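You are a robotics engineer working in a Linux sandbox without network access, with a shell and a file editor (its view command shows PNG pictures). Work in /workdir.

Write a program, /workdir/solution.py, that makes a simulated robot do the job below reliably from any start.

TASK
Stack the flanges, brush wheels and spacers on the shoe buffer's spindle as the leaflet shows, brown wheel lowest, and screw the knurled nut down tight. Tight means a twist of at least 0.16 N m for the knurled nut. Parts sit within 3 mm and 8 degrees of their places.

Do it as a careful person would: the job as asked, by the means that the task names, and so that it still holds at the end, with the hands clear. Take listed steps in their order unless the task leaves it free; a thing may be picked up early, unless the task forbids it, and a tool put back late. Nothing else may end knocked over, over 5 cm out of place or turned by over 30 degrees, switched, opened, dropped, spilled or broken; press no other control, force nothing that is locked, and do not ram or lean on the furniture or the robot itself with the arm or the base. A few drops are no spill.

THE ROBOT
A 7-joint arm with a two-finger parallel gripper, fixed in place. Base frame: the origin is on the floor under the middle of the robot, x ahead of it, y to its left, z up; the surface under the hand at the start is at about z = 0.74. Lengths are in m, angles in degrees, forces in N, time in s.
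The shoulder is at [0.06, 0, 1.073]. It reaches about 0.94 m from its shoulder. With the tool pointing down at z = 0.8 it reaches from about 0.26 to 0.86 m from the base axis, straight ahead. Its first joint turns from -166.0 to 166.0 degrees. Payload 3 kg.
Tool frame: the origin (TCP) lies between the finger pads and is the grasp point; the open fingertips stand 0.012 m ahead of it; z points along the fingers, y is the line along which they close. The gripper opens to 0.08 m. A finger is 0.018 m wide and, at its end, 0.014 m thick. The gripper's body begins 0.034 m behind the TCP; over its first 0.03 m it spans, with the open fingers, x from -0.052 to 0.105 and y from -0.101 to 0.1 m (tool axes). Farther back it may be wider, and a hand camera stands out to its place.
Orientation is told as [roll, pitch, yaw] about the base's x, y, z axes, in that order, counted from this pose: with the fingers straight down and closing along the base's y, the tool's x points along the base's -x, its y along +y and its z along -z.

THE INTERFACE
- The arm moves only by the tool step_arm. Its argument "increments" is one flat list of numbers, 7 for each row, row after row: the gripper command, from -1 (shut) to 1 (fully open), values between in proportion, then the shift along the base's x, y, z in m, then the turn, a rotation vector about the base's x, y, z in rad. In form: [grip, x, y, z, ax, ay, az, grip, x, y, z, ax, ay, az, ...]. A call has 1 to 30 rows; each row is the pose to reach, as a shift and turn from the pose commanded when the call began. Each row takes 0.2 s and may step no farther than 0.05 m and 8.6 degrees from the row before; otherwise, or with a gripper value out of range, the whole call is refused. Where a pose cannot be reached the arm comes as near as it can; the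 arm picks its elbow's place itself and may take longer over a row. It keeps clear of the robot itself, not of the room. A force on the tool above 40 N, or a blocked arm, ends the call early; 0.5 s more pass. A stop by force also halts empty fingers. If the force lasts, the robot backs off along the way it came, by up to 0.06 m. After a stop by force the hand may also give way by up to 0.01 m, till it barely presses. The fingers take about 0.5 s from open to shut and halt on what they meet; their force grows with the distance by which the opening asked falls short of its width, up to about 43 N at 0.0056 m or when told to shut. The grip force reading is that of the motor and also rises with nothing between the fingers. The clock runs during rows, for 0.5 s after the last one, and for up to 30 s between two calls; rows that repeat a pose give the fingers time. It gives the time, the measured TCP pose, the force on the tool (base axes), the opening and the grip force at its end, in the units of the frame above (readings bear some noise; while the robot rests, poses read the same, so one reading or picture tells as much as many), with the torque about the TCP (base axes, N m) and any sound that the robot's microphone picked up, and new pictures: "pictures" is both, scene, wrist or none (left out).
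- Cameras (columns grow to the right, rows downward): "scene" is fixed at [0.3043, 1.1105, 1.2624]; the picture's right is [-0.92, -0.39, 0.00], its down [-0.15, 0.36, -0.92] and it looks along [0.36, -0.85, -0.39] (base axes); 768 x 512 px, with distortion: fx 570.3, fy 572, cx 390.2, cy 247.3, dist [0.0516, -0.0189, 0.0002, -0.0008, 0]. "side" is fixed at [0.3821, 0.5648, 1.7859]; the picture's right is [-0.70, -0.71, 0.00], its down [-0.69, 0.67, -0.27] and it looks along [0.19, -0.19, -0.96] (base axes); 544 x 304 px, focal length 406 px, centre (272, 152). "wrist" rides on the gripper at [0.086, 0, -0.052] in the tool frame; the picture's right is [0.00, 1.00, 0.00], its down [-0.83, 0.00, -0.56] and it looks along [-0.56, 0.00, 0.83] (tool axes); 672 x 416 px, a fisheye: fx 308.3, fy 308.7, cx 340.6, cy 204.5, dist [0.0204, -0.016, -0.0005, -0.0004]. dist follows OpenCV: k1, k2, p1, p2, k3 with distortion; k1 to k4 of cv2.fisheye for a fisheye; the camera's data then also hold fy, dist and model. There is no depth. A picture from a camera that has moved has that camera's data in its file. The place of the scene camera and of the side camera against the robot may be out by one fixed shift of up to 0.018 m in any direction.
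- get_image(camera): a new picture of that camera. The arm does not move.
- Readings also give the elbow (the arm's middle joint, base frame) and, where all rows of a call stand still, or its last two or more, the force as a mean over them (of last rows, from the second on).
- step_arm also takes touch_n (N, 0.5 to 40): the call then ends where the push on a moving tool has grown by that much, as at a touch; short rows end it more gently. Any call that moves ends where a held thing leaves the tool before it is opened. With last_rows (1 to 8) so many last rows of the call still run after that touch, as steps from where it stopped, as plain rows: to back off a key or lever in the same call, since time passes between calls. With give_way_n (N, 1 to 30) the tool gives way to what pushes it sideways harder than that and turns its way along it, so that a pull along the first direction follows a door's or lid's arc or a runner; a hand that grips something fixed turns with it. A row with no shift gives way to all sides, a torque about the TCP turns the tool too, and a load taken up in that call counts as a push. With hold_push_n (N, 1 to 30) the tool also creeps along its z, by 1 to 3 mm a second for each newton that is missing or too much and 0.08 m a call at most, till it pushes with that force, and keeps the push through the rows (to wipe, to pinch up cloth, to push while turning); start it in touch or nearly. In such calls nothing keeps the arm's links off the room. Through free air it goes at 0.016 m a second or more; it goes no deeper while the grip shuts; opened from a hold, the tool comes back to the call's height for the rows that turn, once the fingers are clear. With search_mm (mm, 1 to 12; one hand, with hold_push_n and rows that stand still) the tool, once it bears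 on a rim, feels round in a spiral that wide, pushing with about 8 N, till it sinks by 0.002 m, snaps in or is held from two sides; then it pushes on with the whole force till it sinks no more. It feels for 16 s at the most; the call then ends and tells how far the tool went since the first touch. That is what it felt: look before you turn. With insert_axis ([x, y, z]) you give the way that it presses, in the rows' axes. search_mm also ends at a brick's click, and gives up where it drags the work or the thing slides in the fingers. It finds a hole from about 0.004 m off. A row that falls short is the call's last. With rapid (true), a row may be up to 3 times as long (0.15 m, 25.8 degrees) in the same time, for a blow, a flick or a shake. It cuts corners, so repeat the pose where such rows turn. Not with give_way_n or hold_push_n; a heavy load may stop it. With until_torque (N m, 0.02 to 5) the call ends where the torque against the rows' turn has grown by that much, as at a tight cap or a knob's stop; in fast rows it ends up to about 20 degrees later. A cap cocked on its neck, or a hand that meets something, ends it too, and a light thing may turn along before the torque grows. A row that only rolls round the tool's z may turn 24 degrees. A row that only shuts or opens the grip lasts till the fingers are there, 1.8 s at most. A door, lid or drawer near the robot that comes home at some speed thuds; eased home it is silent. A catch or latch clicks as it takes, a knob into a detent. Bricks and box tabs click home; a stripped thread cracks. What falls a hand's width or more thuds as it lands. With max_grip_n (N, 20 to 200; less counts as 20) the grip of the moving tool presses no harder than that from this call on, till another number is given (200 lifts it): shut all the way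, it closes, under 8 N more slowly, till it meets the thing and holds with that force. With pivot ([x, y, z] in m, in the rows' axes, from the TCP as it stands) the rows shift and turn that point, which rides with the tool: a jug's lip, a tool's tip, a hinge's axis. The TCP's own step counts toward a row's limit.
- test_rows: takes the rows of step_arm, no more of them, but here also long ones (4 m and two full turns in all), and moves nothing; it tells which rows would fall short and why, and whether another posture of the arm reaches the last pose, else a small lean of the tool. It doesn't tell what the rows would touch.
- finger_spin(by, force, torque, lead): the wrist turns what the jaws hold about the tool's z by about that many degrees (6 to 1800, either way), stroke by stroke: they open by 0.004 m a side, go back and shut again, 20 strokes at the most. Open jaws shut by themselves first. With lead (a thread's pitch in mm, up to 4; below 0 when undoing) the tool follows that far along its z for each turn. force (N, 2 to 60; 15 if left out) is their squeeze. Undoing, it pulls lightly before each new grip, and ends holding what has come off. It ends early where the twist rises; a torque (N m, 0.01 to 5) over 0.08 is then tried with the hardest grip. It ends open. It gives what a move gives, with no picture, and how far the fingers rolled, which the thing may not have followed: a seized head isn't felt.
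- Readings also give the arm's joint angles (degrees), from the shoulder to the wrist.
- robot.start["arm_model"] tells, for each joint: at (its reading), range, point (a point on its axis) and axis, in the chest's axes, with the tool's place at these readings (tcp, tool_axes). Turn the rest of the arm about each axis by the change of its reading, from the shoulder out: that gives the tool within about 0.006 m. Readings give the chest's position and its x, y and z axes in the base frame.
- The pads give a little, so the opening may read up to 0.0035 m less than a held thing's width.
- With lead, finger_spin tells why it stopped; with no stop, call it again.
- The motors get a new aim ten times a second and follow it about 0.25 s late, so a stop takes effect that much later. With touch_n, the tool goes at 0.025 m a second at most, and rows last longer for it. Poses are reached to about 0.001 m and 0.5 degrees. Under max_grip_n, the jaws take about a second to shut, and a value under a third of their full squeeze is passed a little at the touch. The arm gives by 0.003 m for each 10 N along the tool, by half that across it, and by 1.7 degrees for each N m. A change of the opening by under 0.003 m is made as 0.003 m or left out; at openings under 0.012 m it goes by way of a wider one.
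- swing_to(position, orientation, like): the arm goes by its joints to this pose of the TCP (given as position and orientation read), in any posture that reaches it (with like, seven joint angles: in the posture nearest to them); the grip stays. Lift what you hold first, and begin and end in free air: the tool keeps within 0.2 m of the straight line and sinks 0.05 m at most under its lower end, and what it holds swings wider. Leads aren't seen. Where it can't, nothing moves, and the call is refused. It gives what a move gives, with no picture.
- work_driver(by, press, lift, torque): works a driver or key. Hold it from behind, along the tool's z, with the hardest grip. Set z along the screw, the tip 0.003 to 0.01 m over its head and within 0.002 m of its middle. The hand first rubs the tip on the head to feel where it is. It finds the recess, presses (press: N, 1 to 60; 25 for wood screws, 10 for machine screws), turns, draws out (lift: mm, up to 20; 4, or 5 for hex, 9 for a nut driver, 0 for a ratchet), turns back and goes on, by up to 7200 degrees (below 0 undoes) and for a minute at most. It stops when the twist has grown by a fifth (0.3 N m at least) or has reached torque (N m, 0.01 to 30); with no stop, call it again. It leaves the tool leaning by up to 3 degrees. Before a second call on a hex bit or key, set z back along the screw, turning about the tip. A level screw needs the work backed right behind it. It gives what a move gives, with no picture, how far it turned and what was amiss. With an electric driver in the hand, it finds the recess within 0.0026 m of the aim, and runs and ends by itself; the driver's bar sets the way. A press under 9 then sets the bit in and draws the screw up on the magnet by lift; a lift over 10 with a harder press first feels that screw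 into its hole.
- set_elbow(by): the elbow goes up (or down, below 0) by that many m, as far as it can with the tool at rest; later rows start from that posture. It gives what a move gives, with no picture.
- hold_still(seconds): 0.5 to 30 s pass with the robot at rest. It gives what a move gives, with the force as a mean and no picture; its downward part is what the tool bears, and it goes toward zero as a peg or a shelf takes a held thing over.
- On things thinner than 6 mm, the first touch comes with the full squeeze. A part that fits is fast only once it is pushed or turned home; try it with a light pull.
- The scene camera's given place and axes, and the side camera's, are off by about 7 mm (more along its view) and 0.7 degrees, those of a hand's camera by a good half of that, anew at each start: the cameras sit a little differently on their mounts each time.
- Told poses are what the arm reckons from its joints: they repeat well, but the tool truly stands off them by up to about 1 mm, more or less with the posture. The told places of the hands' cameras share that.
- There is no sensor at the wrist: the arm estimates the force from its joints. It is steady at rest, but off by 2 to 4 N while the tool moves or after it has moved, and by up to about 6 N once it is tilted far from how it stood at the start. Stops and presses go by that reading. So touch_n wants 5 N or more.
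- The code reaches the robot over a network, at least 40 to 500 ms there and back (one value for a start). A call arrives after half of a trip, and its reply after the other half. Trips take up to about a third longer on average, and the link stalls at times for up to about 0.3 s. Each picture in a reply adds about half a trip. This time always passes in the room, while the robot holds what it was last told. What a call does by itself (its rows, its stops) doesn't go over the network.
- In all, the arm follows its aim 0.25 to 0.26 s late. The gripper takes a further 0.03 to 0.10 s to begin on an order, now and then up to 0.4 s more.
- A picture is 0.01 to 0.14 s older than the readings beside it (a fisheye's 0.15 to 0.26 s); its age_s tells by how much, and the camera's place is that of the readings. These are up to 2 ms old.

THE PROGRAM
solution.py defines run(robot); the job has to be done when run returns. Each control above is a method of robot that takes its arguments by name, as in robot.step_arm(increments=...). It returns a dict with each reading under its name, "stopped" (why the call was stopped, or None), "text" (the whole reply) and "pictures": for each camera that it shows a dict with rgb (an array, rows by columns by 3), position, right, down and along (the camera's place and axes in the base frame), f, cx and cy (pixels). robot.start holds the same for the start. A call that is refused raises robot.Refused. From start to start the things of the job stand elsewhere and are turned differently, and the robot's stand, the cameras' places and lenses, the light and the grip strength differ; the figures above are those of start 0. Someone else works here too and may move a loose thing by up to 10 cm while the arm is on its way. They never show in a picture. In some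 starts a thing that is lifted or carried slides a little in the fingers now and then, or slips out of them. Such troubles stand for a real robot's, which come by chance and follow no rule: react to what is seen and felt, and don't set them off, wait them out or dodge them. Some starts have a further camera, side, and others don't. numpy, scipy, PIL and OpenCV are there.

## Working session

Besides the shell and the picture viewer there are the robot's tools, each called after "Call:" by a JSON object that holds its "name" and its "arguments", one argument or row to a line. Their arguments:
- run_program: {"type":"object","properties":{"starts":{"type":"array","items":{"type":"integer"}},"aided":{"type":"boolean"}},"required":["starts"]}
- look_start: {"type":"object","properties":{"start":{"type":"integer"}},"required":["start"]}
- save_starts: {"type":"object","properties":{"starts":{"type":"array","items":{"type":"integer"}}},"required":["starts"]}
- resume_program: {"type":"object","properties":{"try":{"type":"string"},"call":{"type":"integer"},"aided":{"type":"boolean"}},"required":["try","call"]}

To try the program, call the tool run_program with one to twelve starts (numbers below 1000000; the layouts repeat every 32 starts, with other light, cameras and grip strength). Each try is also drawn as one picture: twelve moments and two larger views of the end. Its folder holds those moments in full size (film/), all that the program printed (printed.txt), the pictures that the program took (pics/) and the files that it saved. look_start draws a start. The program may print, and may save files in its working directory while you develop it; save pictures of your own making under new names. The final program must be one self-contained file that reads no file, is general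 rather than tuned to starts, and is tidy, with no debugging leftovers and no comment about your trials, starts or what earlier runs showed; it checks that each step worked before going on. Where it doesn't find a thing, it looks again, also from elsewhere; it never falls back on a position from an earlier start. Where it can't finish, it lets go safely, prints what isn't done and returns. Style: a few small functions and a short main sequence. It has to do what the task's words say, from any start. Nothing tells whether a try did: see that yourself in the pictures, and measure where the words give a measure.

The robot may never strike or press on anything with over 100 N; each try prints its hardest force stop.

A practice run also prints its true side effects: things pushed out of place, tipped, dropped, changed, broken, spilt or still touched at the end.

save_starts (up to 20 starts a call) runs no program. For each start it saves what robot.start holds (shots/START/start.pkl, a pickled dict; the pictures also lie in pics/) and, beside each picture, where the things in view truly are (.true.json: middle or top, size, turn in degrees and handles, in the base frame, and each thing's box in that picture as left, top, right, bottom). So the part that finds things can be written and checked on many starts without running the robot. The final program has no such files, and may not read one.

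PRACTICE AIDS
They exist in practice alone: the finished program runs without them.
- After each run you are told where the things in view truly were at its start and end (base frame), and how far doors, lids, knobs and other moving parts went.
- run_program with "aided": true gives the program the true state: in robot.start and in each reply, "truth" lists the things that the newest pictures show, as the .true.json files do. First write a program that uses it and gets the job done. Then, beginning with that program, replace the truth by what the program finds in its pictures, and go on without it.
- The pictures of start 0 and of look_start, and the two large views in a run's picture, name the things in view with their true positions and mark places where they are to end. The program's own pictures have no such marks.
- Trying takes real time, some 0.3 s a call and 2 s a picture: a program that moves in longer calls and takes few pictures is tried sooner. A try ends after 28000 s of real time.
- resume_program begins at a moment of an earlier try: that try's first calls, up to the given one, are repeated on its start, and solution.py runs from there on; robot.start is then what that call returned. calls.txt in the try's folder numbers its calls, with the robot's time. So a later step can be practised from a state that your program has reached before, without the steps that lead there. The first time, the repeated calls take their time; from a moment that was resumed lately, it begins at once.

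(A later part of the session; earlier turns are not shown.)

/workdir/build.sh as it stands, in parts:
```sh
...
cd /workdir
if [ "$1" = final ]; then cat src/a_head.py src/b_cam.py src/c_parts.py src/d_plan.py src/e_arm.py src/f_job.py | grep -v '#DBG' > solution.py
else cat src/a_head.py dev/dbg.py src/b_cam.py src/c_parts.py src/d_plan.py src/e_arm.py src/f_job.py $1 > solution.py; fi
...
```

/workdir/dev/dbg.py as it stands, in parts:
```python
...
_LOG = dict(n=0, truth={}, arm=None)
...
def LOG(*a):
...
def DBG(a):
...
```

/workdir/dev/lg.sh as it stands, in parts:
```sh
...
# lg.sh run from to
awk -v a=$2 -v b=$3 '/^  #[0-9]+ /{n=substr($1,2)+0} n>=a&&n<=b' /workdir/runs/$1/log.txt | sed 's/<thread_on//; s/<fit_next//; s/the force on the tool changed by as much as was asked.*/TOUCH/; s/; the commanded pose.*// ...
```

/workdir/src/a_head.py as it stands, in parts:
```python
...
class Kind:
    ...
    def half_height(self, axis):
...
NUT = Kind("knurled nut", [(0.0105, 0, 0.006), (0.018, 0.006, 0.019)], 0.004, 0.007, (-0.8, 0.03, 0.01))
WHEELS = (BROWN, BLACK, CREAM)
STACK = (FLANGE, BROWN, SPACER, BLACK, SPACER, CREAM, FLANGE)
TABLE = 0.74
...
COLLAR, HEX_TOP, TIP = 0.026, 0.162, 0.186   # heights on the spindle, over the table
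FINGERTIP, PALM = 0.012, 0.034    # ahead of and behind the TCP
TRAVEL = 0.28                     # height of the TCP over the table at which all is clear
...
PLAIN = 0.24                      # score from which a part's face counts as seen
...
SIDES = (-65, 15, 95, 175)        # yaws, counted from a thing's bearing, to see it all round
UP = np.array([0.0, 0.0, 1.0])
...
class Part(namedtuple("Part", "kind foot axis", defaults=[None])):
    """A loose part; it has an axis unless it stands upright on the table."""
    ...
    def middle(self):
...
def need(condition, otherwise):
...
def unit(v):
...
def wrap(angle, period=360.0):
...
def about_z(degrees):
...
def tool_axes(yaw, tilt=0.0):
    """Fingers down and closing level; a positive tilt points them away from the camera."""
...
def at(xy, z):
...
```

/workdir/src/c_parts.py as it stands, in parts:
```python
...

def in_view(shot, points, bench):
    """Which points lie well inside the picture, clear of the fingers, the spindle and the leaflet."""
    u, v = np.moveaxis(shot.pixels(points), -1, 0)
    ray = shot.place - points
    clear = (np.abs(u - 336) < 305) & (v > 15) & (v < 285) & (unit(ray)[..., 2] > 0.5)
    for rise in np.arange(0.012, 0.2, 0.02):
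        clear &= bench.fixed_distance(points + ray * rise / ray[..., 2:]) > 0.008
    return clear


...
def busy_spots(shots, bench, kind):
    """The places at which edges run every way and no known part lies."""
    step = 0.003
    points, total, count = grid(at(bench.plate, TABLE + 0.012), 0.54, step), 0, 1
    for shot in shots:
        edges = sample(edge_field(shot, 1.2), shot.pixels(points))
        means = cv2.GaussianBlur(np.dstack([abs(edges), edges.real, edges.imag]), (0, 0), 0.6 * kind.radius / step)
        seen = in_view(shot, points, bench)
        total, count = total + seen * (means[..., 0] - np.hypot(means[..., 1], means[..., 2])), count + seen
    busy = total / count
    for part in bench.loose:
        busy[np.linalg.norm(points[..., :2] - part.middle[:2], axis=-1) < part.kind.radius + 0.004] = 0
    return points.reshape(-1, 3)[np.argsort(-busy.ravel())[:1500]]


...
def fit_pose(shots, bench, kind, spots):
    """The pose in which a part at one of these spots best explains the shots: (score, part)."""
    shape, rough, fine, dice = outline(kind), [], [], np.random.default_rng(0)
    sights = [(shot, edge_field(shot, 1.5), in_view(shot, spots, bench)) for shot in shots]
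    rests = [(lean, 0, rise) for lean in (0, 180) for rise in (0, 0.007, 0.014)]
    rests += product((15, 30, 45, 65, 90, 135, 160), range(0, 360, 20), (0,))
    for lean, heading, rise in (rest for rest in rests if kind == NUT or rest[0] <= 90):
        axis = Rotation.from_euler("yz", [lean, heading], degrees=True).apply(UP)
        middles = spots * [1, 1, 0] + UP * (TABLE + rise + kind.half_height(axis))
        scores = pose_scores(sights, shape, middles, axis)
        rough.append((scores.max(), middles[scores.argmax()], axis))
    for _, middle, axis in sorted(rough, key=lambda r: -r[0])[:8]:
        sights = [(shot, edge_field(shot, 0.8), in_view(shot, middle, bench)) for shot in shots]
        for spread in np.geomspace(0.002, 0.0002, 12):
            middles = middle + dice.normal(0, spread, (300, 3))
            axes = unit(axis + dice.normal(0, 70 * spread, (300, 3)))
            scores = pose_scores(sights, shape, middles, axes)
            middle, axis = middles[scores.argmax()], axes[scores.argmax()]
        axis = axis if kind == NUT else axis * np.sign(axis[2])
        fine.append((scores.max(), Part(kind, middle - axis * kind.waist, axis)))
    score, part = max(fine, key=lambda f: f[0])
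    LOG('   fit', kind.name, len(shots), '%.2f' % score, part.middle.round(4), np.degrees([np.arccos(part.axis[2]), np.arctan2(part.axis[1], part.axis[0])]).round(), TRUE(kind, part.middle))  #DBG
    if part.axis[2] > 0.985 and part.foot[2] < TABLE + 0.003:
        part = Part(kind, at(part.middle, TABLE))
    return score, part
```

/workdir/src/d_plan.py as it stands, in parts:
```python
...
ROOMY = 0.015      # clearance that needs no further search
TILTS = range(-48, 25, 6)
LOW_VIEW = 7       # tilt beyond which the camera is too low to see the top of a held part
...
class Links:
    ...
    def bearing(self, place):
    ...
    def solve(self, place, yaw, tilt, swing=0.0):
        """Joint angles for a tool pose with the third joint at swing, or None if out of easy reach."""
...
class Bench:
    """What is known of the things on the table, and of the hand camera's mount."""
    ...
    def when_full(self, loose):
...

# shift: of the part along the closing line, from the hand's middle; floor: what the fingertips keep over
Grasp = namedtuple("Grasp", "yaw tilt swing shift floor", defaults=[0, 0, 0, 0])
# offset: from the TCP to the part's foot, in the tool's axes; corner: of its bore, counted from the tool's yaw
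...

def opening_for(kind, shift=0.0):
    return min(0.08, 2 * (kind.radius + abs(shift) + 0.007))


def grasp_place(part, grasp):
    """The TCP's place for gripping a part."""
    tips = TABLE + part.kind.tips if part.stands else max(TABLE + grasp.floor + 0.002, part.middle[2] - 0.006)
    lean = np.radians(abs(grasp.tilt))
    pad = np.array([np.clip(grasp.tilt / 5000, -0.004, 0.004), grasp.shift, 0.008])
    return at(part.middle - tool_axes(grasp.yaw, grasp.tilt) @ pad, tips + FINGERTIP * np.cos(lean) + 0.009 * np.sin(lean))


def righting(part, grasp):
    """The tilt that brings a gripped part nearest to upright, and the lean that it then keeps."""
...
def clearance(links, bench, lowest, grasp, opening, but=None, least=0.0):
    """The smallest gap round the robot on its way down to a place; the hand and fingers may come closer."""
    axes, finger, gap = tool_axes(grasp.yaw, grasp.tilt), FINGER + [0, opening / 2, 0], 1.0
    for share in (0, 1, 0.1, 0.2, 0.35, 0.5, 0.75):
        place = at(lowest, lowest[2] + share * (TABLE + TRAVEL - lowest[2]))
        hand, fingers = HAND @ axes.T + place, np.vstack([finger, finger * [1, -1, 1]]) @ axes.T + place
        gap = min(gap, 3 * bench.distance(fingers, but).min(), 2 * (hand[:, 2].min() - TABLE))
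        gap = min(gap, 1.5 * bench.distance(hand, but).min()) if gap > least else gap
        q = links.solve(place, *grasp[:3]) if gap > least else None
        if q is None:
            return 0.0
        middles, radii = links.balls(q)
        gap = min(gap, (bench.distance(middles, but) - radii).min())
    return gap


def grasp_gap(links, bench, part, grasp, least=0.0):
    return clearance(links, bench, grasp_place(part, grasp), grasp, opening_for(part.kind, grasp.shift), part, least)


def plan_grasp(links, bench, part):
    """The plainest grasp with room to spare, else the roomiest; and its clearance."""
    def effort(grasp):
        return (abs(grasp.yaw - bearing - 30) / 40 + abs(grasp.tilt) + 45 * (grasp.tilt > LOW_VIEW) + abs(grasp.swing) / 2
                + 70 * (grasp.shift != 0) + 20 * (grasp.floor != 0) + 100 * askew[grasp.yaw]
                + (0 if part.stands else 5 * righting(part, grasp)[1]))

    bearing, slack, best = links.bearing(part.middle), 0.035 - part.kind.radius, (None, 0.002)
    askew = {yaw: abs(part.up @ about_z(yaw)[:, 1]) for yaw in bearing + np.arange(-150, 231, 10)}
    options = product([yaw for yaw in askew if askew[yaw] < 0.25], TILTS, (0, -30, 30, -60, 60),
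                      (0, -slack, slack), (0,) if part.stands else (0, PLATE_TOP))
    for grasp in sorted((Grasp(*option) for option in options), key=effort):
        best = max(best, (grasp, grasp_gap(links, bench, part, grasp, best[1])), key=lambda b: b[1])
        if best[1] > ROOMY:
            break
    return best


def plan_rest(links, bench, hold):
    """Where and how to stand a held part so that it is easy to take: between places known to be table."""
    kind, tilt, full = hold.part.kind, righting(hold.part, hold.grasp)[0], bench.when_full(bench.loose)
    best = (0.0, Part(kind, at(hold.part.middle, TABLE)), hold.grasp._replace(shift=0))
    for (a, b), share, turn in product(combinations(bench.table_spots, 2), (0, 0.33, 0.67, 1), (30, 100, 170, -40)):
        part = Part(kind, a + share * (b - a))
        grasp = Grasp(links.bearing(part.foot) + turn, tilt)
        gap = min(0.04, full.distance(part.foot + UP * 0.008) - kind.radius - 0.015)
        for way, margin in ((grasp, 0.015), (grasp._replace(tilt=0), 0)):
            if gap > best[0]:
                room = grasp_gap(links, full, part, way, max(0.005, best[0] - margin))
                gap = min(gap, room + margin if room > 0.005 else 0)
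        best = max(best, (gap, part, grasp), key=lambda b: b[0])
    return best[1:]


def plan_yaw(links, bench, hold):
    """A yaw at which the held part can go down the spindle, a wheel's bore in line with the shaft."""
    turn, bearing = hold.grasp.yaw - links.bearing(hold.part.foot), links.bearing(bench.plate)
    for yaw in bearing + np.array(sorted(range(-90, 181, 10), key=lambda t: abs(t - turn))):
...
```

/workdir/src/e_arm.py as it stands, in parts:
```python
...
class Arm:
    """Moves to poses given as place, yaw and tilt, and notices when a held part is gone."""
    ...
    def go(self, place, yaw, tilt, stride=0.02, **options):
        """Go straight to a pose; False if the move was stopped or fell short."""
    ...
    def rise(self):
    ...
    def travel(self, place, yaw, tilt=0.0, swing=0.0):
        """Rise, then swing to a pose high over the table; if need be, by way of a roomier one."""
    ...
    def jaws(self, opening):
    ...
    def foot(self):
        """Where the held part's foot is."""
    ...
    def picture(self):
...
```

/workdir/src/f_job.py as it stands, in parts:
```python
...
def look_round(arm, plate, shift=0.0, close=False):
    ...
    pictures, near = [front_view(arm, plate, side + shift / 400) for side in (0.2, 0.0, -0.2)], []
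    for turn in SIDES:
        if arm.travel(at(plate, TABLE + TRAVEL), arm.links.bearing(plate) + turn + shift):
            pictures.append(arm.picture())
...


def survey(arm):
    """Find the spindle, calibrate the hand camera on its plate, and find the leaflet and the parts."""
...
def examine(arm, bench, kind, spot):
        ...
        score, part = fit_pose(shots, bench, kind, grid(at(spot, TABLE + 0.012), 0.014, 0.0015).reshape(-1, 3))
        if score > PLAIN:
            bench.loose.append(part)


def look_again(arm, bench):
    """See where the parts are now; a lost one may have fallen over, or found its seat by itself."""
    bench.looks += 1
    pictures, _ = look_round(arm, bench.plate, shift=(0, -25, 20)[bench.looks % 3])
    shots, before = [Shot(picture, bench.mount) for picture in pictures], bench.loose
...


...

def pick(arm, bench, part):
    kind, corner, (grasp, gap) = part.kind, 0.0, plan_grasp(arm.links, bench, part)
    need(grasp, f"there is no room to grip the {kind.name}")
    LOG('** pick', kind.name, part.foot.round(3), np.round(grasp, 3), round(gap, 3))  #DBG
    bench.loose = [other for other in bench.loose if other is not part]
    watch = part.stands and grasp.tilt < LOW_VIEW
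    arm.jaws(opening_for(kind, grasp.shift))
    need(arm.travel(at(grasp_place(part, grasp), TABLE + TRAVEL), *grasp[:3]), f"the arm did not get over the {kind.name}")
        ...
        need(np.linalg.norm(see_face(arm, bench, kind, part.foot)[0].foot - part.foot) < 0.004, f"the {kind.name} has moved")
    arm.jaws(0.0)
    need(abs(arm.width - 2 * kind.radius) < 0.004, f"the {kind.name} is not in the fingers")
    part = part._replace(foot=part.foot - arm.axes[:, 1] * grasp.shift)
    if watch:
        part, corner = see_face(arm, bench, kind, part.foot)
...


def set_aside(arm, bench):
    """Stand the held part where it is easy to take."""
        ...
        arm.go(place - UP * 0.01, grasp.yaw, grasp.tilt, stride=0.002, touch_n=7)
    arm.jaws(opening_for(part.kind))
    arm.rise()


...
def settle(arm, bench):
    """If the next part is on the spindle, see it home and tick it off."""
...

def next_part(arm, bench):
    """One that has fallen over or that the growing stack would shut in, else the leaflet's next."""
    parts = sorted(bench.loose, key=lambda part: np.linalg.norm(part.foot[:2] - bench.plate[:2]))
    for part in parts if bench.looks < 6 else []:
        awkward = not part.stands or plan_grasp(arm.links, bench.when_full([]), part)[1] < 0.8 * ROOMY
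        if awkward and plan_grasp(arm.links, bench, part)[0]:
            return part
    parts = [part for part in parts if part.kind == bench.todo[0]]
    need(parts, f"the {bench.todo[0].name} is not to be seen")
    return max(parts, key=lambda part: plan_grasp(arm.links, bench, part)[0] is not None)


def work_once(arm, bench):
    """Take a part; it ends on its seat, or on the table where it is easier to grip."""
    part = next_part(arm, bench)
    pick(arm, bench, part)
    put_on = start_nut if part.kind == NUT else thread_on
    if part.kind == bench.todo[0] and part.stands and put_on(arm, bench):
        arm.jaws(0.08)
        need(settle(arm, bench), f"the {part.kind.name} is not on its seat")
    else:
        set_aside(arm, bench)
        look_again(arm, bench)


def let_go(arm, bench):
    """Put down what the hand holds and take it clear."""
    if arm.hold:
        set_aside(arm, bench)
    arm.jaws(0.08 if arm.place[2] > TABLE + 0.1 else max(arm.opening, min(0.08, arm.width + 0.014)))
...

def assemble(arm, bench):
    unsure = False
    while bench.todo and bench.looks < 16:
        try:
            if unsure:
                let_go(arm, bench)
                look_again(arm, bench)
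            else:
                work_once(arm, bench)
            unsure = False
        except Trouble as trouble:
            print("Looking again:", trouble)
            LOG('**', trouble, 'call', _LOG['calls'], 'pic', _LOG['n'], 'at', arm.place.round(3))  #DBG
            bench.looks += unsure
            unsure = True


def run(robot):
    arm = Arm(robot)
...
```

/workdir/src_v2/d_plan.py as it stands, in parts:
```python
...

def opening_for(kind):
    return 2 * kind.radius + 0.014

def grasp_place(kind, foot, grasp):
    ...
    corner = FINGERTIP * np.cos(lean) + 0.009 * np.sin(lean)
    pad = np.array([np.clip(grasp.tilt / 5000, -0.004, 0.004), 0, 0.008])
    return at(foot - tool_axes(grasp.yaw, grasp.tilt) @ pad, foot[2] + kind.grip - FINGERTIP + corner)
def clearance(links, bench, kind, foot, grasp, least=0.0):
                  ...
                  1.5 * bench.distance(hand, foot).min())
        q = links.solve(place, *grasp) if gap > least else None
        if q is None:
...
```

```bash
cd /workdir && python3 - <<'E'
def sub(p, a, b):
    s=open(p).read(); assert s.count(a)==1, (p,a,s.count(a)); open(p,'w').write(s.replace(a,b))
sub('src/d_plan.py','''def plan_rest(''','''def plan_drag(links, bench, part):
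    """How one open finger can come down on a part and draw it from the spindle: place, grasp and way."""
    out, top = unit(at(part.middle - at(bench.plate, 0), 0)), part.middle[2] + part.kind.half_height(part.up)
    best = (0.002, None)
    for share, tilt, veer, turn, side, swing in product((0.4, 0.75), (-24, 24, -36, -48), (0, -40, 40),
                                                        range(-150, 231, 10), (-1, 1), (0, -45, 45)):
        grasp, way = Grasp(links.bearing(part.middle) + turn, tilt, swing), about_z(veer) @ out * 0.055
        tip = tool_axes(grasp.yaw, tilt) @ [0.009 * np.sign(tilt), 0.047 * side, FINGERTIP]
        place = at(part.middle + out * share * part.kind.radius, top) - tip
        gap = clearance(links, bench, place + UP * 0.002, grasp, 0.08, part, best[0])
        if gap > best[0]:
            gap = min(gap, clearance(links, bench, place + way, grasp, 0.08, part, best[0]))
        best = max(best, (gap, (place, grasp, way)), key=lambda b: b[0])
        if best[0] > 0.008:
            break
    return best[1]


def plan_rest(''')
sub('src/f_job.py','''def set_aside(''','''def drag_out(arm, bench, part):
    """Draw a part that lies too near the spindle away from it, under one fingertip."""
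    plan = plan_drag(arm.links, bench, part)
    need(plan, f"there is no room to get at the {part.kind.name}")
    place, grasp, way = plan
    LOG('** drag', part.kind.name, part.middle.round(3), np.round(grasp), way.round(3))  #DBG
    bench.loose = [other for other in bench.loose if other is not part]
    arm.jaws(0.08)
    need(arm.travel(at(place, TABLE + TRAVEL), *grasp[:3]), f"the arm did not get over the {part.kind.name}")
    need(arm.go(place + UP * 0.01, grasp.yaw, grasp.tilt, touch_n=10), "the hand met something")
    arm.go(at(place, max(place[2] - 0.018, TABLE + 0.018)), grasp.yaw, grasp.tilt, stride=0.0015, touch_n=6)
    arm.go(arm.place + way, grasp.yaw, grasp.tilt, stride=0.002, hold_push_n=8)
    arm.rise()


def set_aside(''')
sub('src/f_job.py','''    for turn in SIDES:
        place, grasp = arm''','''    for turn in range(-110, 191, 60):
        place, grasp = arm''')
sub('src/f_job.py','if score > PLAIN:\n            bench.loose','if score > 1.2 * PLAIN:\n            bench.loose')
sub('src/c_parts.py','''def in_view(shot, points, bench):''','''def in_view(shot, points, bench, margin=0.008):''')
sub('src/c_parts.py','''ray[..., 2:]) > 0.008''','''ray[..., 2:]) > margin''')
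sub('src/c_parts.py','in_view(shot, spots, bench))','in_view(shot, spots, bench, 0.001))')
sub('src/c_parts.py','in_view(shot, middle, bench))','in_view(shot, middle, bench, 0.001))')
sub('src/c_parts.py','''        seen = in_view(shot, points, bench)
        total, count = total + seen * (means''','''        seen = in_view(shot, points, bench, 0.001)
        total, count = total + seen * (means''')
E
cat > dev/x_drag.py <<'E'

def run(robot):
    arm = Arm(robot)
    bench = survey(arm)
    global plan_drag
    src = plan_drag
    for part, tilt, share in zip([p for p in bench.loose if p.kind not in WHEELS], (-24, 24, -42, -24, 24), (0.75, 0.75, 0.75, 0.75, 0.4)):
        def forced(links, bench, part):
            out = unit(at(part.middle - at(bench.plate, 0), 0)); top = part.middle[2] + part.kind.half_height(part.up)
            for turn in sorted(range(-150, 231, 10), key=lambda t: abs(wrap(links.bearing(part.middle) + t - np.degrees(np.arctan2(out[1], out[0])) - 180 * (tilt > 0)))):
                for side in (-1, 1):
                    grasp = Grasp(links.bearing(part.middle) + turn, tilt); way = out * 0.04
                    place = at(part.middle + out * share * part.kind.radius, top) - tool_axes(grasp.yaw, tilt) @ [0.009 * np.sign(tilt), 0.047 * side, FINGERTIP]
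                    if min(clearance(links, bench, place + w, grasp, 0.08, part) for w in (0, way)) > 0.008: return place, grasp, way
        plan_drag = forced
        try: drag_out(arm, bench, part)
        except Trouble as t: print(t); continue
        arm.picture()
        t = min([t for t in _LOG['truth'] if t['name'] == part.kind.name], key=lambda t: np.linalg.norm(np.array(t['centre']) - part.middle))
        print(part.kind.name, tilt, share, 'moved', round(1000 * np.linalg.norm(np.array(t['centre'])[:2] - part.foot[:2])), 'tilt', t['tilt'])
        bench.loose.append(Part(part.kind, at(t['centre'], TABLE)))
E
./build.sh dev/x_drag.py
```

```text
1076 solution.py
```

Call:
{"name": "run_program", "arguments": {
  "starts": [2,4],
  "aided": true
}}

```text
start 2: the program ran to its end; ended at 190 s after 63 calls; force stops 0; side effects: none; picture: runs/015_start2/film.png
truly, at the start (base frame, m): brass flange middle [0.548, 0.439, 0.744], turned 117.0 degrees; brown brush wheel middle [0.477, 0.247, 0.758], turned -165.0 degrees; spacer middle [0.386, 0.173, 0.745], turned -75.0 degrees; black brush wheel middle [0.474, 0.554, 0.758], turned -103.0 degrees; spacer middle [0.679, 0.319, 0.745], turned 129.0 degrees; cream wool wheel middle [0.661, 0.131, 0.758], turned 14.0 degrees; brass flange middle [0.761, 0.123, 0.744], turned 44.0 degrees; knurled nut middle [0.723, 0.231, 0.749], turned 142.0 degrees
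truly, at the end (base frame, m): brass flange middle [0.539, 0.474, 0.744], turned 118.0 degrees; brown brush wheel middle [0.477, 0.247, 0.758], turned -165.0 degrees; spacer middle [0.356, 0.155, 0.745], turned -75.0 degrees; black brush wheel middle [0.474, 0.554, 0.758], turned -103.0 degrees; spacer middle [0.713, 0.336, 0.745], turned 129.0 degrees; cream wool wheel middle [0.661, 0.128, 0.758], turned 14.0 degrees; brass flange middle [0.793, 0.1, 0.744], turned 44.0 degrees; knurled nut middle [0.721, 0.235, 0.749], turned 134.0 degrees; leaflet middle [0.927, 0.258, 0.873], turned -90.0 degrees
brass flange -24 0.75 moved 37 tilt 0
brass flange 24 0.75 moved 40 tilt 0
spacer -42 0.75 moved 35 tilt 0
spacer -24 0.75 moved 38 tilt 0
knurled nut 24 0.4 moved 6 tilt 0

start 4: the program ran to its end; ended at 170 s after 56 calls; force stops 0; side effects: none; picture: runs/015_start4/film.png
truly, at the start (base frame, m): brass flange middle [0.373, 0.301, 0.744], turned 42.0 degrees; brown brush wheel middle [0.592, 0.117, 0.758], turned 118.0 degrees; spacer middle [0.696, -0.024, 0.745], turned 13.0 degrees; black brush wheel middle [0.518, 0.396, 0.758], turned -111.0 degrees; spacer middle [0.612, 0.423, 0.745], turned -74.0 degrees; cream wool wheel middle [0.476, 0.033, 0.758], turned -82.0 degrees; brass flange middle [0.725, 0.232, 0.744], turned 64.0 degrees; knurled nut middle [0.598, 0.483, 0.749], turned 75.0 degrees
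truly, at the end (base frame, m): brass flange middle [0.336, 0.307, 0.744], turned 42.0 degrees; brown brush wheel middle [0.592, 0.117, 0.758], turned 118.0 degrees; spacer middle [0.71, -0.059, 0.745], turned 13.0 degrees; black brush wheel middle [0.518, 0.396, 0.758], turned -111.0 degrees; spacer middle [0.612, 0.423, 0.745], turned -74.0 degrees; cream wool wheel middle [0.476, 0.033, 0.758], turned -82.0 degrees; brass flange middle [0.77, 0.165, 0.744], turned 64.0 degrees; knurled nut middle [0.603, 0.458, 0.749], turned 91.0 degrees; leaflet middle [0.936, 0.225, 0.873], turned -92.0 degrees
brass flange -24 0.75 moved 37 tilt 0
brass flange 24 0.75 moved 82 tilt 0
there is no room to get at the spacer
knurled nut -24 0.75 moved 25 tilt 0
spacer 24 0.4 moved 40 tilt 0
```

```bash
cd /workdir && for s in 2 4; do grep -A7 '^\*\* drag' runs/015_start$s/log.txt | grep 'drag\b\|go<drag' | sed 's/the force on the tool changed by as much as was asked.*/TOUCH/; s/; the commanded pose.*//; s/ w=0.*q=\[[^]]*\]//' | cut -c1-200; done
```

```text
** drag brass flange [0.547 0.438 0.744] [102. -24.   0.   0.   0.] [-0.01   0.039  0.   ]
  #31 75 go<drag_out p=[0.5902, 0.4603, 0.7719] y=101.6 t=-24.1 F=[0.5, 1.1, 0.6] Tz=-0.02 
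  #32 77 go<drag_out p=[0.5908, 0.4603, 0.7628] y=101.9 t=-23.9 F=[0.0, 1.3, 1.2] Tz=0.02 stopped in row 11: TOUCH
  #33 82 go<drag_out p=[0.5828, 0.4965, 0.762] y=102.2 t=-23.8 F=[0.5, -1.0, 10.6] Tz=0.15 
** drag brass flange [0.761 0.124 0.744] [50. 24.  0.  0.  0.] [ 0.03  -0.026  0.   ]
  #38 102 go<drag_out p=[0.7396, 0.1452, 0.7726] y=50.2 t=23.9 F=[0.3, 0.7, 1.1] Tz=0.09 
  #39 104 go<drag_out p=[0.7403, 0.1457, 0.7628] y=49.7 t=24.1 F=[0.3, -0.1, 1.2] Tz=0.15 stopped in row 11: TOUCH
  #40 110 go<drag_out p=[0.7728, 0.1229, 0.7624] y=49.8 t=24.1 F=[-2.7, 2.2, 8.6] Tz=0.11 
** drag spacer [0.386 0.173 0.745] [168. -42.   0.   0.   0.] [-0.036 -0.017  0.   ]
  #45 128 go<drag_out p=[0.3851, 0.2142, 0.7751] y=168.1 t=-42.0 F=[1.7, 1.8, 1.1] Tz=-0.05 
  #46 130 go<drag_out p=[0.3852, 0.2144, 0.765] y=168.1 t=-41.9 F=[1.5, 1.6, 1.5] Tz=0.04 stopped in row 9: TOUCH
  #47 135 go<drag_out p=[0.358, 0.1976, 0.7643] y=168.1 t=-42.7 F=[7.2, 4.2, 20.6] Tz=0.19 
** drag spacer [0.679 0.319 0.745] [ 77. -24.   0.   0.   0.] [0.035 0.019 0.   ]
  #52 154 go<drag_out p=[0.6415, 0.3309, 0.775] y=77.2 t=-24.1 F=[0.0, 1.8, 0.8] Tz=0.11 
  #53 157 go<drag_out p=[0.6419, 0.3315, 0.7645] y=77.4 t=-24.1 F=[-0.5, 1.6, 4.0] Tz=0.04 stopped in row 11: TOUCH
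  #54 162 go<drag_out p=[0.6769, 0.3487, 0.7641] y=77.2 t=-23.9 F=[-3.6, -0.7, 10.6] Tz=-0.04 
** drag knurled nut [0.724 0.23  0.752] [119.  24.   0.   0.   0.] [ 0.038 -0.011  0.   ]
  #59 179 go<drag_out p=[0.6881, 0.2079, 0.7829] y=119.1 t=23.9 F=[-0.8, 0.4, -0.4] Tz=0.15 
  #60 182 go<drag_out p=[0.6884, 0.2077, 0.7741] y=119.0 t=23.9 F=[1.1, 0.4, -0.1] Tz=0.23 stopped in row 10: TOUCH
  #61 186 go<drag_out p=[0.7224, 0.203, 0.7565] y=119.0 t=24.3 F=[0.3, -1.1, -0.1] Tz=0.03 
** drag brass flange [0.373 0.302 0.744] [174. -24.   0.   0.   0.] [-0.04   0.006  0.   ]
  #31 78 go<drag_out p=[0.3554, 0.2569, 0.7723] y=173.9 t=-23.8 F=[0.1, -1.7, 1.2] Tz=0.27 
  #32 80 go<drag_out p=[0.3547, 0.2577, 0.7626] y=173.9 t=-24.0 F=[-1.2, -0.9, 1.0] Tz=0.12 stopped in row 11: TOUCH
  #33 86 go<drag_out p=[0.3193, 0.2639, 0.7621] y=173.5 t=-24.2 F=[6.0, -1.1, 12.0] Tz=0.11 
** drag brass flange [0.724 0.233 0.744] [139.  24.   0.   0.   0.] [ 0.039 -0.011  0.   ]
  #38 105 go<drag_out p=[0.7064, 0.1956, 0.7727] y=139.3 t=23.7 F=[0.4, -0.7, -0.8] Tz=0.28 
  #39 108 go<drag_out p=[0.7075, 0.1951, 0.7577] y=139.4 t=24.2 F=[0.3, -0.7, 0.5] Tz=0.04 
  #40 113 go<drag_out p=[0.7386, 0.1947, 0.7553] y=139.6 t=24.7 F=[-15.4, 9.1, 17.8] Tz=0.04 
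** drag knurled nut [0.599 0.483 0.752] [102. -24.   0.   0.   0.] [0.002 0.04  0.   ]
  #45 132 go<drag_out p=[0.5547, 0.4837, 0.784] y=101.9 t=-24.0 F=[0.7, 0.4, 1.3] Tz=0.35 
  #46 135 go<drag_out p=[0.5543, 0.4848, 0.7737] y=102.0 t=-23.9 F=[0.9, -0.8, 1.2] Tz=0.06 stopped in row 12: TOUCH
  #47 140 go<drag_out p=[0.5576, 0.5156, 0.7552] y=101.9 t=-24.0 F=[-1.5, -2.0, 7.6] Tz=0.19 
** drag spacer [ 0.697 -0.022  0.745] [108.  24.   0.   0.   0.] [ 0.014 -0.038  0.   ]
  #52 159 go<drag_out p=[0.6531, -0.0381, 0.774] y=108.1 t=23.9 F=[0.2, 0.1, -1.9] Tz=0.04 
  #53 161 go<drag_out p=[0.6531, -0.0379, 0.7641] y=108.2 t=24.0 F=[-1.4, -1.6, -0.9] Tz=-0.1 stopped in row 10: TOUCH
  #54 166 go<drag_out p=[0.6684, -0.0713, 0.7631] y=108.5 t=24.2 F=[-0.8, 4.0, 12.2] Tz=0.28 
```

```bash
cd /workdir && python3 - <<'E'
def sub(p, a, b):
    s=open(p).read(); assert s.count(a)==1, (p,a,s.count(a)); open(p,'w').write(s.replace(a,b))
p='src/d_plan.py'
sub(p,'''# shift: of the part along the closing line, from the hand's middle; floor: what the fingertips keep over
Grasp = namedtuple("Grasp", "yaw tilt swing shift floor", defaults=[0, 0, 0, 0])''','''Grasp = namedtuple("Grasp", "yaw tilt swing", defaults=[0, 0])''')
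sub(p,'''def opening_for(kind, shift=0.0):
    return min(0.08, 2 * (kind.radius + abs(shift) + 0.007))''','''def opening_for(kind):
    return 2 * kind.radius + 0.014''')
sub(p,'max(TABLE + grasp.floor + 0.002,','max(TABLE + 0.002,')
sub(p,'grasp.shift, 0.008])','0, 0.008])')
sub(p,'links.solve(place, *grasp[:3])','links.solve(place, *grasp)')
sub(p,'opening_for(part.kind, grasp.shift)','opening_for(part.kind)')
s=open(p).read()
i,j=s.index('def plan_grasp'),s.index('def plan_rest')
s=s[:i]+'''def plan_grasp(links, bench, part):
    """The plainest grasp with room to spare, else the roomiest or None; and its clearance."""
    def askew(grasp):
        return abs(part.up @ about_z(grasp.yaw)[:, 1])

    def effort(grasp):
        plain = abs(grasp.yaw - bearing - 30) / 40 + abs(grasp.tilt) + abs(grasp.swing) / 2
        return plain + 45 * (grasp.tilt > LOW_VIEW) + 100 * askew(grasp) + 5 * righting(part, grasp)[1]

    bearing, best = links.bearing(part.middle), (None, 0.004)
    grasps = [Grasp(bearing + turn, tilt, swing) for turn, tilt, swing in product(TURNS, TILTS, (0, -30, 30, -60, 60))]
    for grasp in sorted((grasp for grasp in grasps if askew(grasp) < 0.25), key=effort):
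        best = max(best, (grasp, grasp_gap(links, bench, part, grasp, best[1])), key=lambda b: b[1])
        if best[1] > ROOMY:
            break
    return best


def plan_drag(links, bench, part):
    """How one open finger can come down on a part and draw it into the open: place, grasp and way."""
    out, top = at(part.middle - at(bench.plate, 0), 0), part.middle[2] + part.kind.half_height(part.up)
    out, best = unit(out) * np.sign(0.13 - np.linalg.norm(out)), (None, 0.002)
    for share, veer, tilt, swing, turn, side in product((0.3, 0.75), (0, -40, 40), (-24, 24, -36, -48), (0, -45, 45),
                                                        TURNS, (-1, 1)):
        grasp, way = Grasp(links.bearing(part.middle) + turn, tilt, swing), about_z(veer) @ out * 0.055
        tip = tool_axes(grasp.yaw, tilt) @ [0.009 * np.sign(tilt), 0.047 * side, FINGERTIP]
        place = at(part.middle + out * share * part.kind.radius, top) - tip
        gap = clearance(links, bench, place + UP * 0.002, grasp, 0.08, part, best[1])
        if gap > best[1]:
            gap = min(gap, clearance(links, bench, place + way, grasp, 0.08, part, best[1]))
        best = max(best, ((place, grasp, way), gap), key=lambda b: b[1])
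        if best[1] > ROOMY / 2:
            break
    return best[0]


'''+s[j:]
s=s.replace('hold.grasp._replace(shift=0)','hold.grasp').replace('TILTS = range(-48, 25, 6)','TURNS, TILTS = range(-150, 231, 10), range(-48, 25, 6)')
open(p,'w').write(s)
p='src/f_job.py'
s=open(p).read()
s=s.replace('*grasp[:3]','*grasp').replace('opening_for(kind, grasp.shift)','opening_for(kind)')
s=s.replace("    part = part._replace(foot=part.foot - arm.axes[:, 1] * grasp.shift)\n","")
open(p,'w').write(s)
sub(p,'''def pick(arm, bench, part):
    kind, corner, (grasp, gap) = part.kind, 0.0, plan_grasp(arm.links, bench, part)
    need(grasp, f"there is no room to grip the {kind.name}")
    LOG('** pick', kind.name, part.foot.round(3), np.round(grasp, 3), round(gap, 3))  #DBG
    bench.loose = [other for other in bench.loose if other is not part]
    watch = part.stands and grasp.tilt < LOW_VIEW
''','''def pick(arm, bench, part, grasp):
    kind, corner, watch = part.kind, 0.0, part.stands and grasp.tilt < LOW_VIEW
    LOG('** pick', kind.name, part.foot.round(3), np.round(grasp), round(grasp_gap(arm.links, bench, part, grasp), 3))  #DBG
''')
sub(p,'''    bench.loose = [other for other in bench.loose if other is not part]
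    arm.jaws(0.08)
    need(arm.travel(at(place''','''    arm.jaws(0.08)
    need(arm.travel(at(place''')
sub(p,'''    arm.go(at(place, max(place[2] - 0.018, TABLE + 0.018)), grasp.yaw, grasp.tilt, stride=0.0015, touch_n=6)
''','''    arm.go(at(place, max(place[2] - 0.018, TABLE + 0.018)), grasp.yaw, grasp.tilt, stride=0.0015, touch_n=6)
    need(arm.reply["stopped"], f"the {part.kind.name} is not under the finger")
''')
sub(p,'"""Draw a part that lies too near the spindle away from it, under one fingertip."""','"""Draw a part that cannot be gripped into the open, under one fingertip."""')
s=open(p).read()
i,j=s.index('def next_part'),s.index('def let_go')
s=s[:i]+'''def next_part(arm, bench):
    """One that has fallen over or that the growing stack would shut in, else the leaflet's next."""
    parts = sorted(bench.loose, key=lambda part: np.linalg.norm(part.foot[:2] - bench.plate[:2]))
    for part in parts if bench.looks < PATIENCE / 2 else []:
        if not part.stands or plan_grasp(arm.links, bench.when_full([]), part)[1] < 0.8 * ROOMY:
            return part
    parts = [part for part in parts if part.kind == bench.todo[0]]
    need(parts, f"the {bench.todo[0].name} is not to be seen")
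    return parts[0]


def work_once(arm, bench):
    """Take a part to its seat, or to where it is easier to grip; whether all is as last seen."""
    part = next_part(arm, bench)
    grasp, _ = plan_grasp(arm.links, bench, part)
    bench.loose = [other for other in bench.loose if other is not part]
    if grasp is None:
        drag_out(arm, bench, part)
        return False
    pick(arm, bench, part, grasp)
    put_on = start_nut if part.kind == NUT else thread_on
    if not (part.kind == bench.todo[0] and part.stands and put_on(arm, bench)):
        return False
    arm.jaws(0.08)
    need(settle(arm, bench), f"the {part.kind.name} is not on its seat")
    return True


'''+s[j:]
i,j=s.index('def assemble'),s.index('def run')
s=s[:i]+'''def assemble(arm, bench):
    sure = True
    while bench.todo and bench.looks < PATIENCE:
        try:
            if sure:
                sure = work_once(arm, bench)
            else:
                bench.looks += 1
                let_go(arm, bench)
                look_again(arm, bench)
                sure = True
        except Trouble as trouble:
            print("Looking again:", trouble)
            LOG('**', trouble, 'call', _LOG['calls'], 'pic', _LOG['n'], 'at', arm.place.round(3))  #DBG
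            sure = False


'''+s[j:]
s=s.replace('''by itself."""
    bench.looks += 1
''','''by itself."""
''')
s=s.replace('''    arm.jaws(0.0)
    slack, twist''','''    arm.jaws(0.0)
    need(abs(arm.width - 2 * NUT.radius) < 0.004, "the nut is not in the fingers")
    slack, twist''')
open(p,'w').write(s)
sub('src/a_head.py','SIDES = ','PATIENCE = 20                     # fresh looks at the table before giving up\nSIDES = ')
E
cat > dev/x_res.py <<'E'

_survey = survey
def survey(arm):
    arm.jaws(0.08)
    bench = _survey(arm)
    bench.todo, bench.seat = [NUT], COLLAR + sum(k.height for k in STACK)
    bench.loose = []
    bench.table_spots = [at(p, TABLE) for p in ([0.73, 0.162], [0.688, 0.028], [0.502, 0.111], [0.585, 0.503], [0.44, 0.524], [0.593, 0.096], [0.494, 0.398])]
    global PATIENCE; PATIENCE = 6
    return bench
def _survey(arm):
    b = pickle.load(open('/workdir/runs/014_start6/v070.pkl', 'rb'))['bench'] if 0 else BENCH
    bench = Bench(np.array(b['mount']), np.array(b['plate'])); bench.leaflet = (np.array(b['leaflet'][0]), *b['leaflet'][1:]); _LOG['bench'] = bench
    return bench
E
python3 - <<'E'
import pickle
b=pickle.load(open('/workdir/runs/014_start6/v070.pkl','rb'))['bench']
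open('/workdir/dev/x_res.py','a').write('BENCH = %r\n'%dict(mount=b['mount'].tolist(),plate=b['plate'].tolist(),leaflet=(b['leaflet'][0].tolist(),float(b['leaflet'][1]),float(b['leaflet'][2]))))
E
./build.sh dev/x_res.py
```

```text
1069 solution.py
```

Call:
{"name": "resume_program", "arguments": {
  "try": "014_start6",
  "call": 203,
  "aided": true
}}

```text
start 6: the program ran to its end; ended at 1220 s after 285 calls; force stops 0; side effects: none; picture: runs/016_start6/film.png
truly, at the start (base frame, m): brass flange middle [0.73, 0.162, 0.744], turned -81.0 degrees; brown brush wheel middle [0.688, 0.028, 0.758], turned 6.0 degrees; spacer middle [0.502, 0.111, 0.745], turned 179.0 degrees; black brush wheel middle [0.585, 0.503, 0.758], turned -123.0 degrees; spacer middle [0.44, 0.524, 0.745], turned 36.0 degrees; cream wool wheel middle [0.593, 0.096, 0.758], turned -3.0 degrees; brass flange middle [0.687, 0.293, 0.744], turned -58.0 degrees; knurled nut middle [0.494, 0.398, 0.749], turned 52.0 degrees
truly, at the end (base frame, m): brass flange middle [0.59, 0.27, 0.906], turned -68.0 degrees; brown brush wheel middle [0.59, 0.27, 0.792], turned 30.0 degrees; spacer middle [0.59, 0.27, 0.815], turned -167.0 degrees; black brush wheel middle [0.59, 0.27, 0.838], turned -151.0 degrees; spacer middle [0.59, 0.271, 0.861], turned 12.0 degrees; cream wool wheel middle [0.59, 0.27, 0.884], turned 30.0 degrees; brass flange middle [0.59, 0.27, 0.77], turned -57.0 degrees; knurled nut middle [0.592, 0.307, 0.765], turned 0.0 degrees; leaflet middle [0.935, 0.343, 0.873], turned -87.0 degrees
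Looking again: the knurled nut is not to be seen
  now [] [('knurle', [0.592, 0.307, 0.765], 90)] missing ['knurle']
Looking again: the knurled nut is not to be seen
  now [('knurle', [0.869, 0.242, 0.779], np.float64(26.0))] [('knurle', [0.592, 0.307, 0.765], 90)] missing []
  now [('knurle', [0.869, 0.241, 0.778], np.float64(26.0))] [('knurle', [0.592, 0.307, 0.765], 90)] missing []
  now [('knurle', [0.873, 0.246, 0.772], np.float64(150.0))] [('knurle', [0.592, 0.307, 0.765], 90)] missing []
  now [] [('knurle', [0.592, 0.307, 0.765], 90)] missing ['knurle']
Looking again: the knurled nut is not to be seen
  now [('knurle', [0.873, 0.245, 0.775], np.float64(31.0))] [('knurle', [0.592, 0.307, 0.765], 90)] missing []
Not fitted: ['knurled nut']
```

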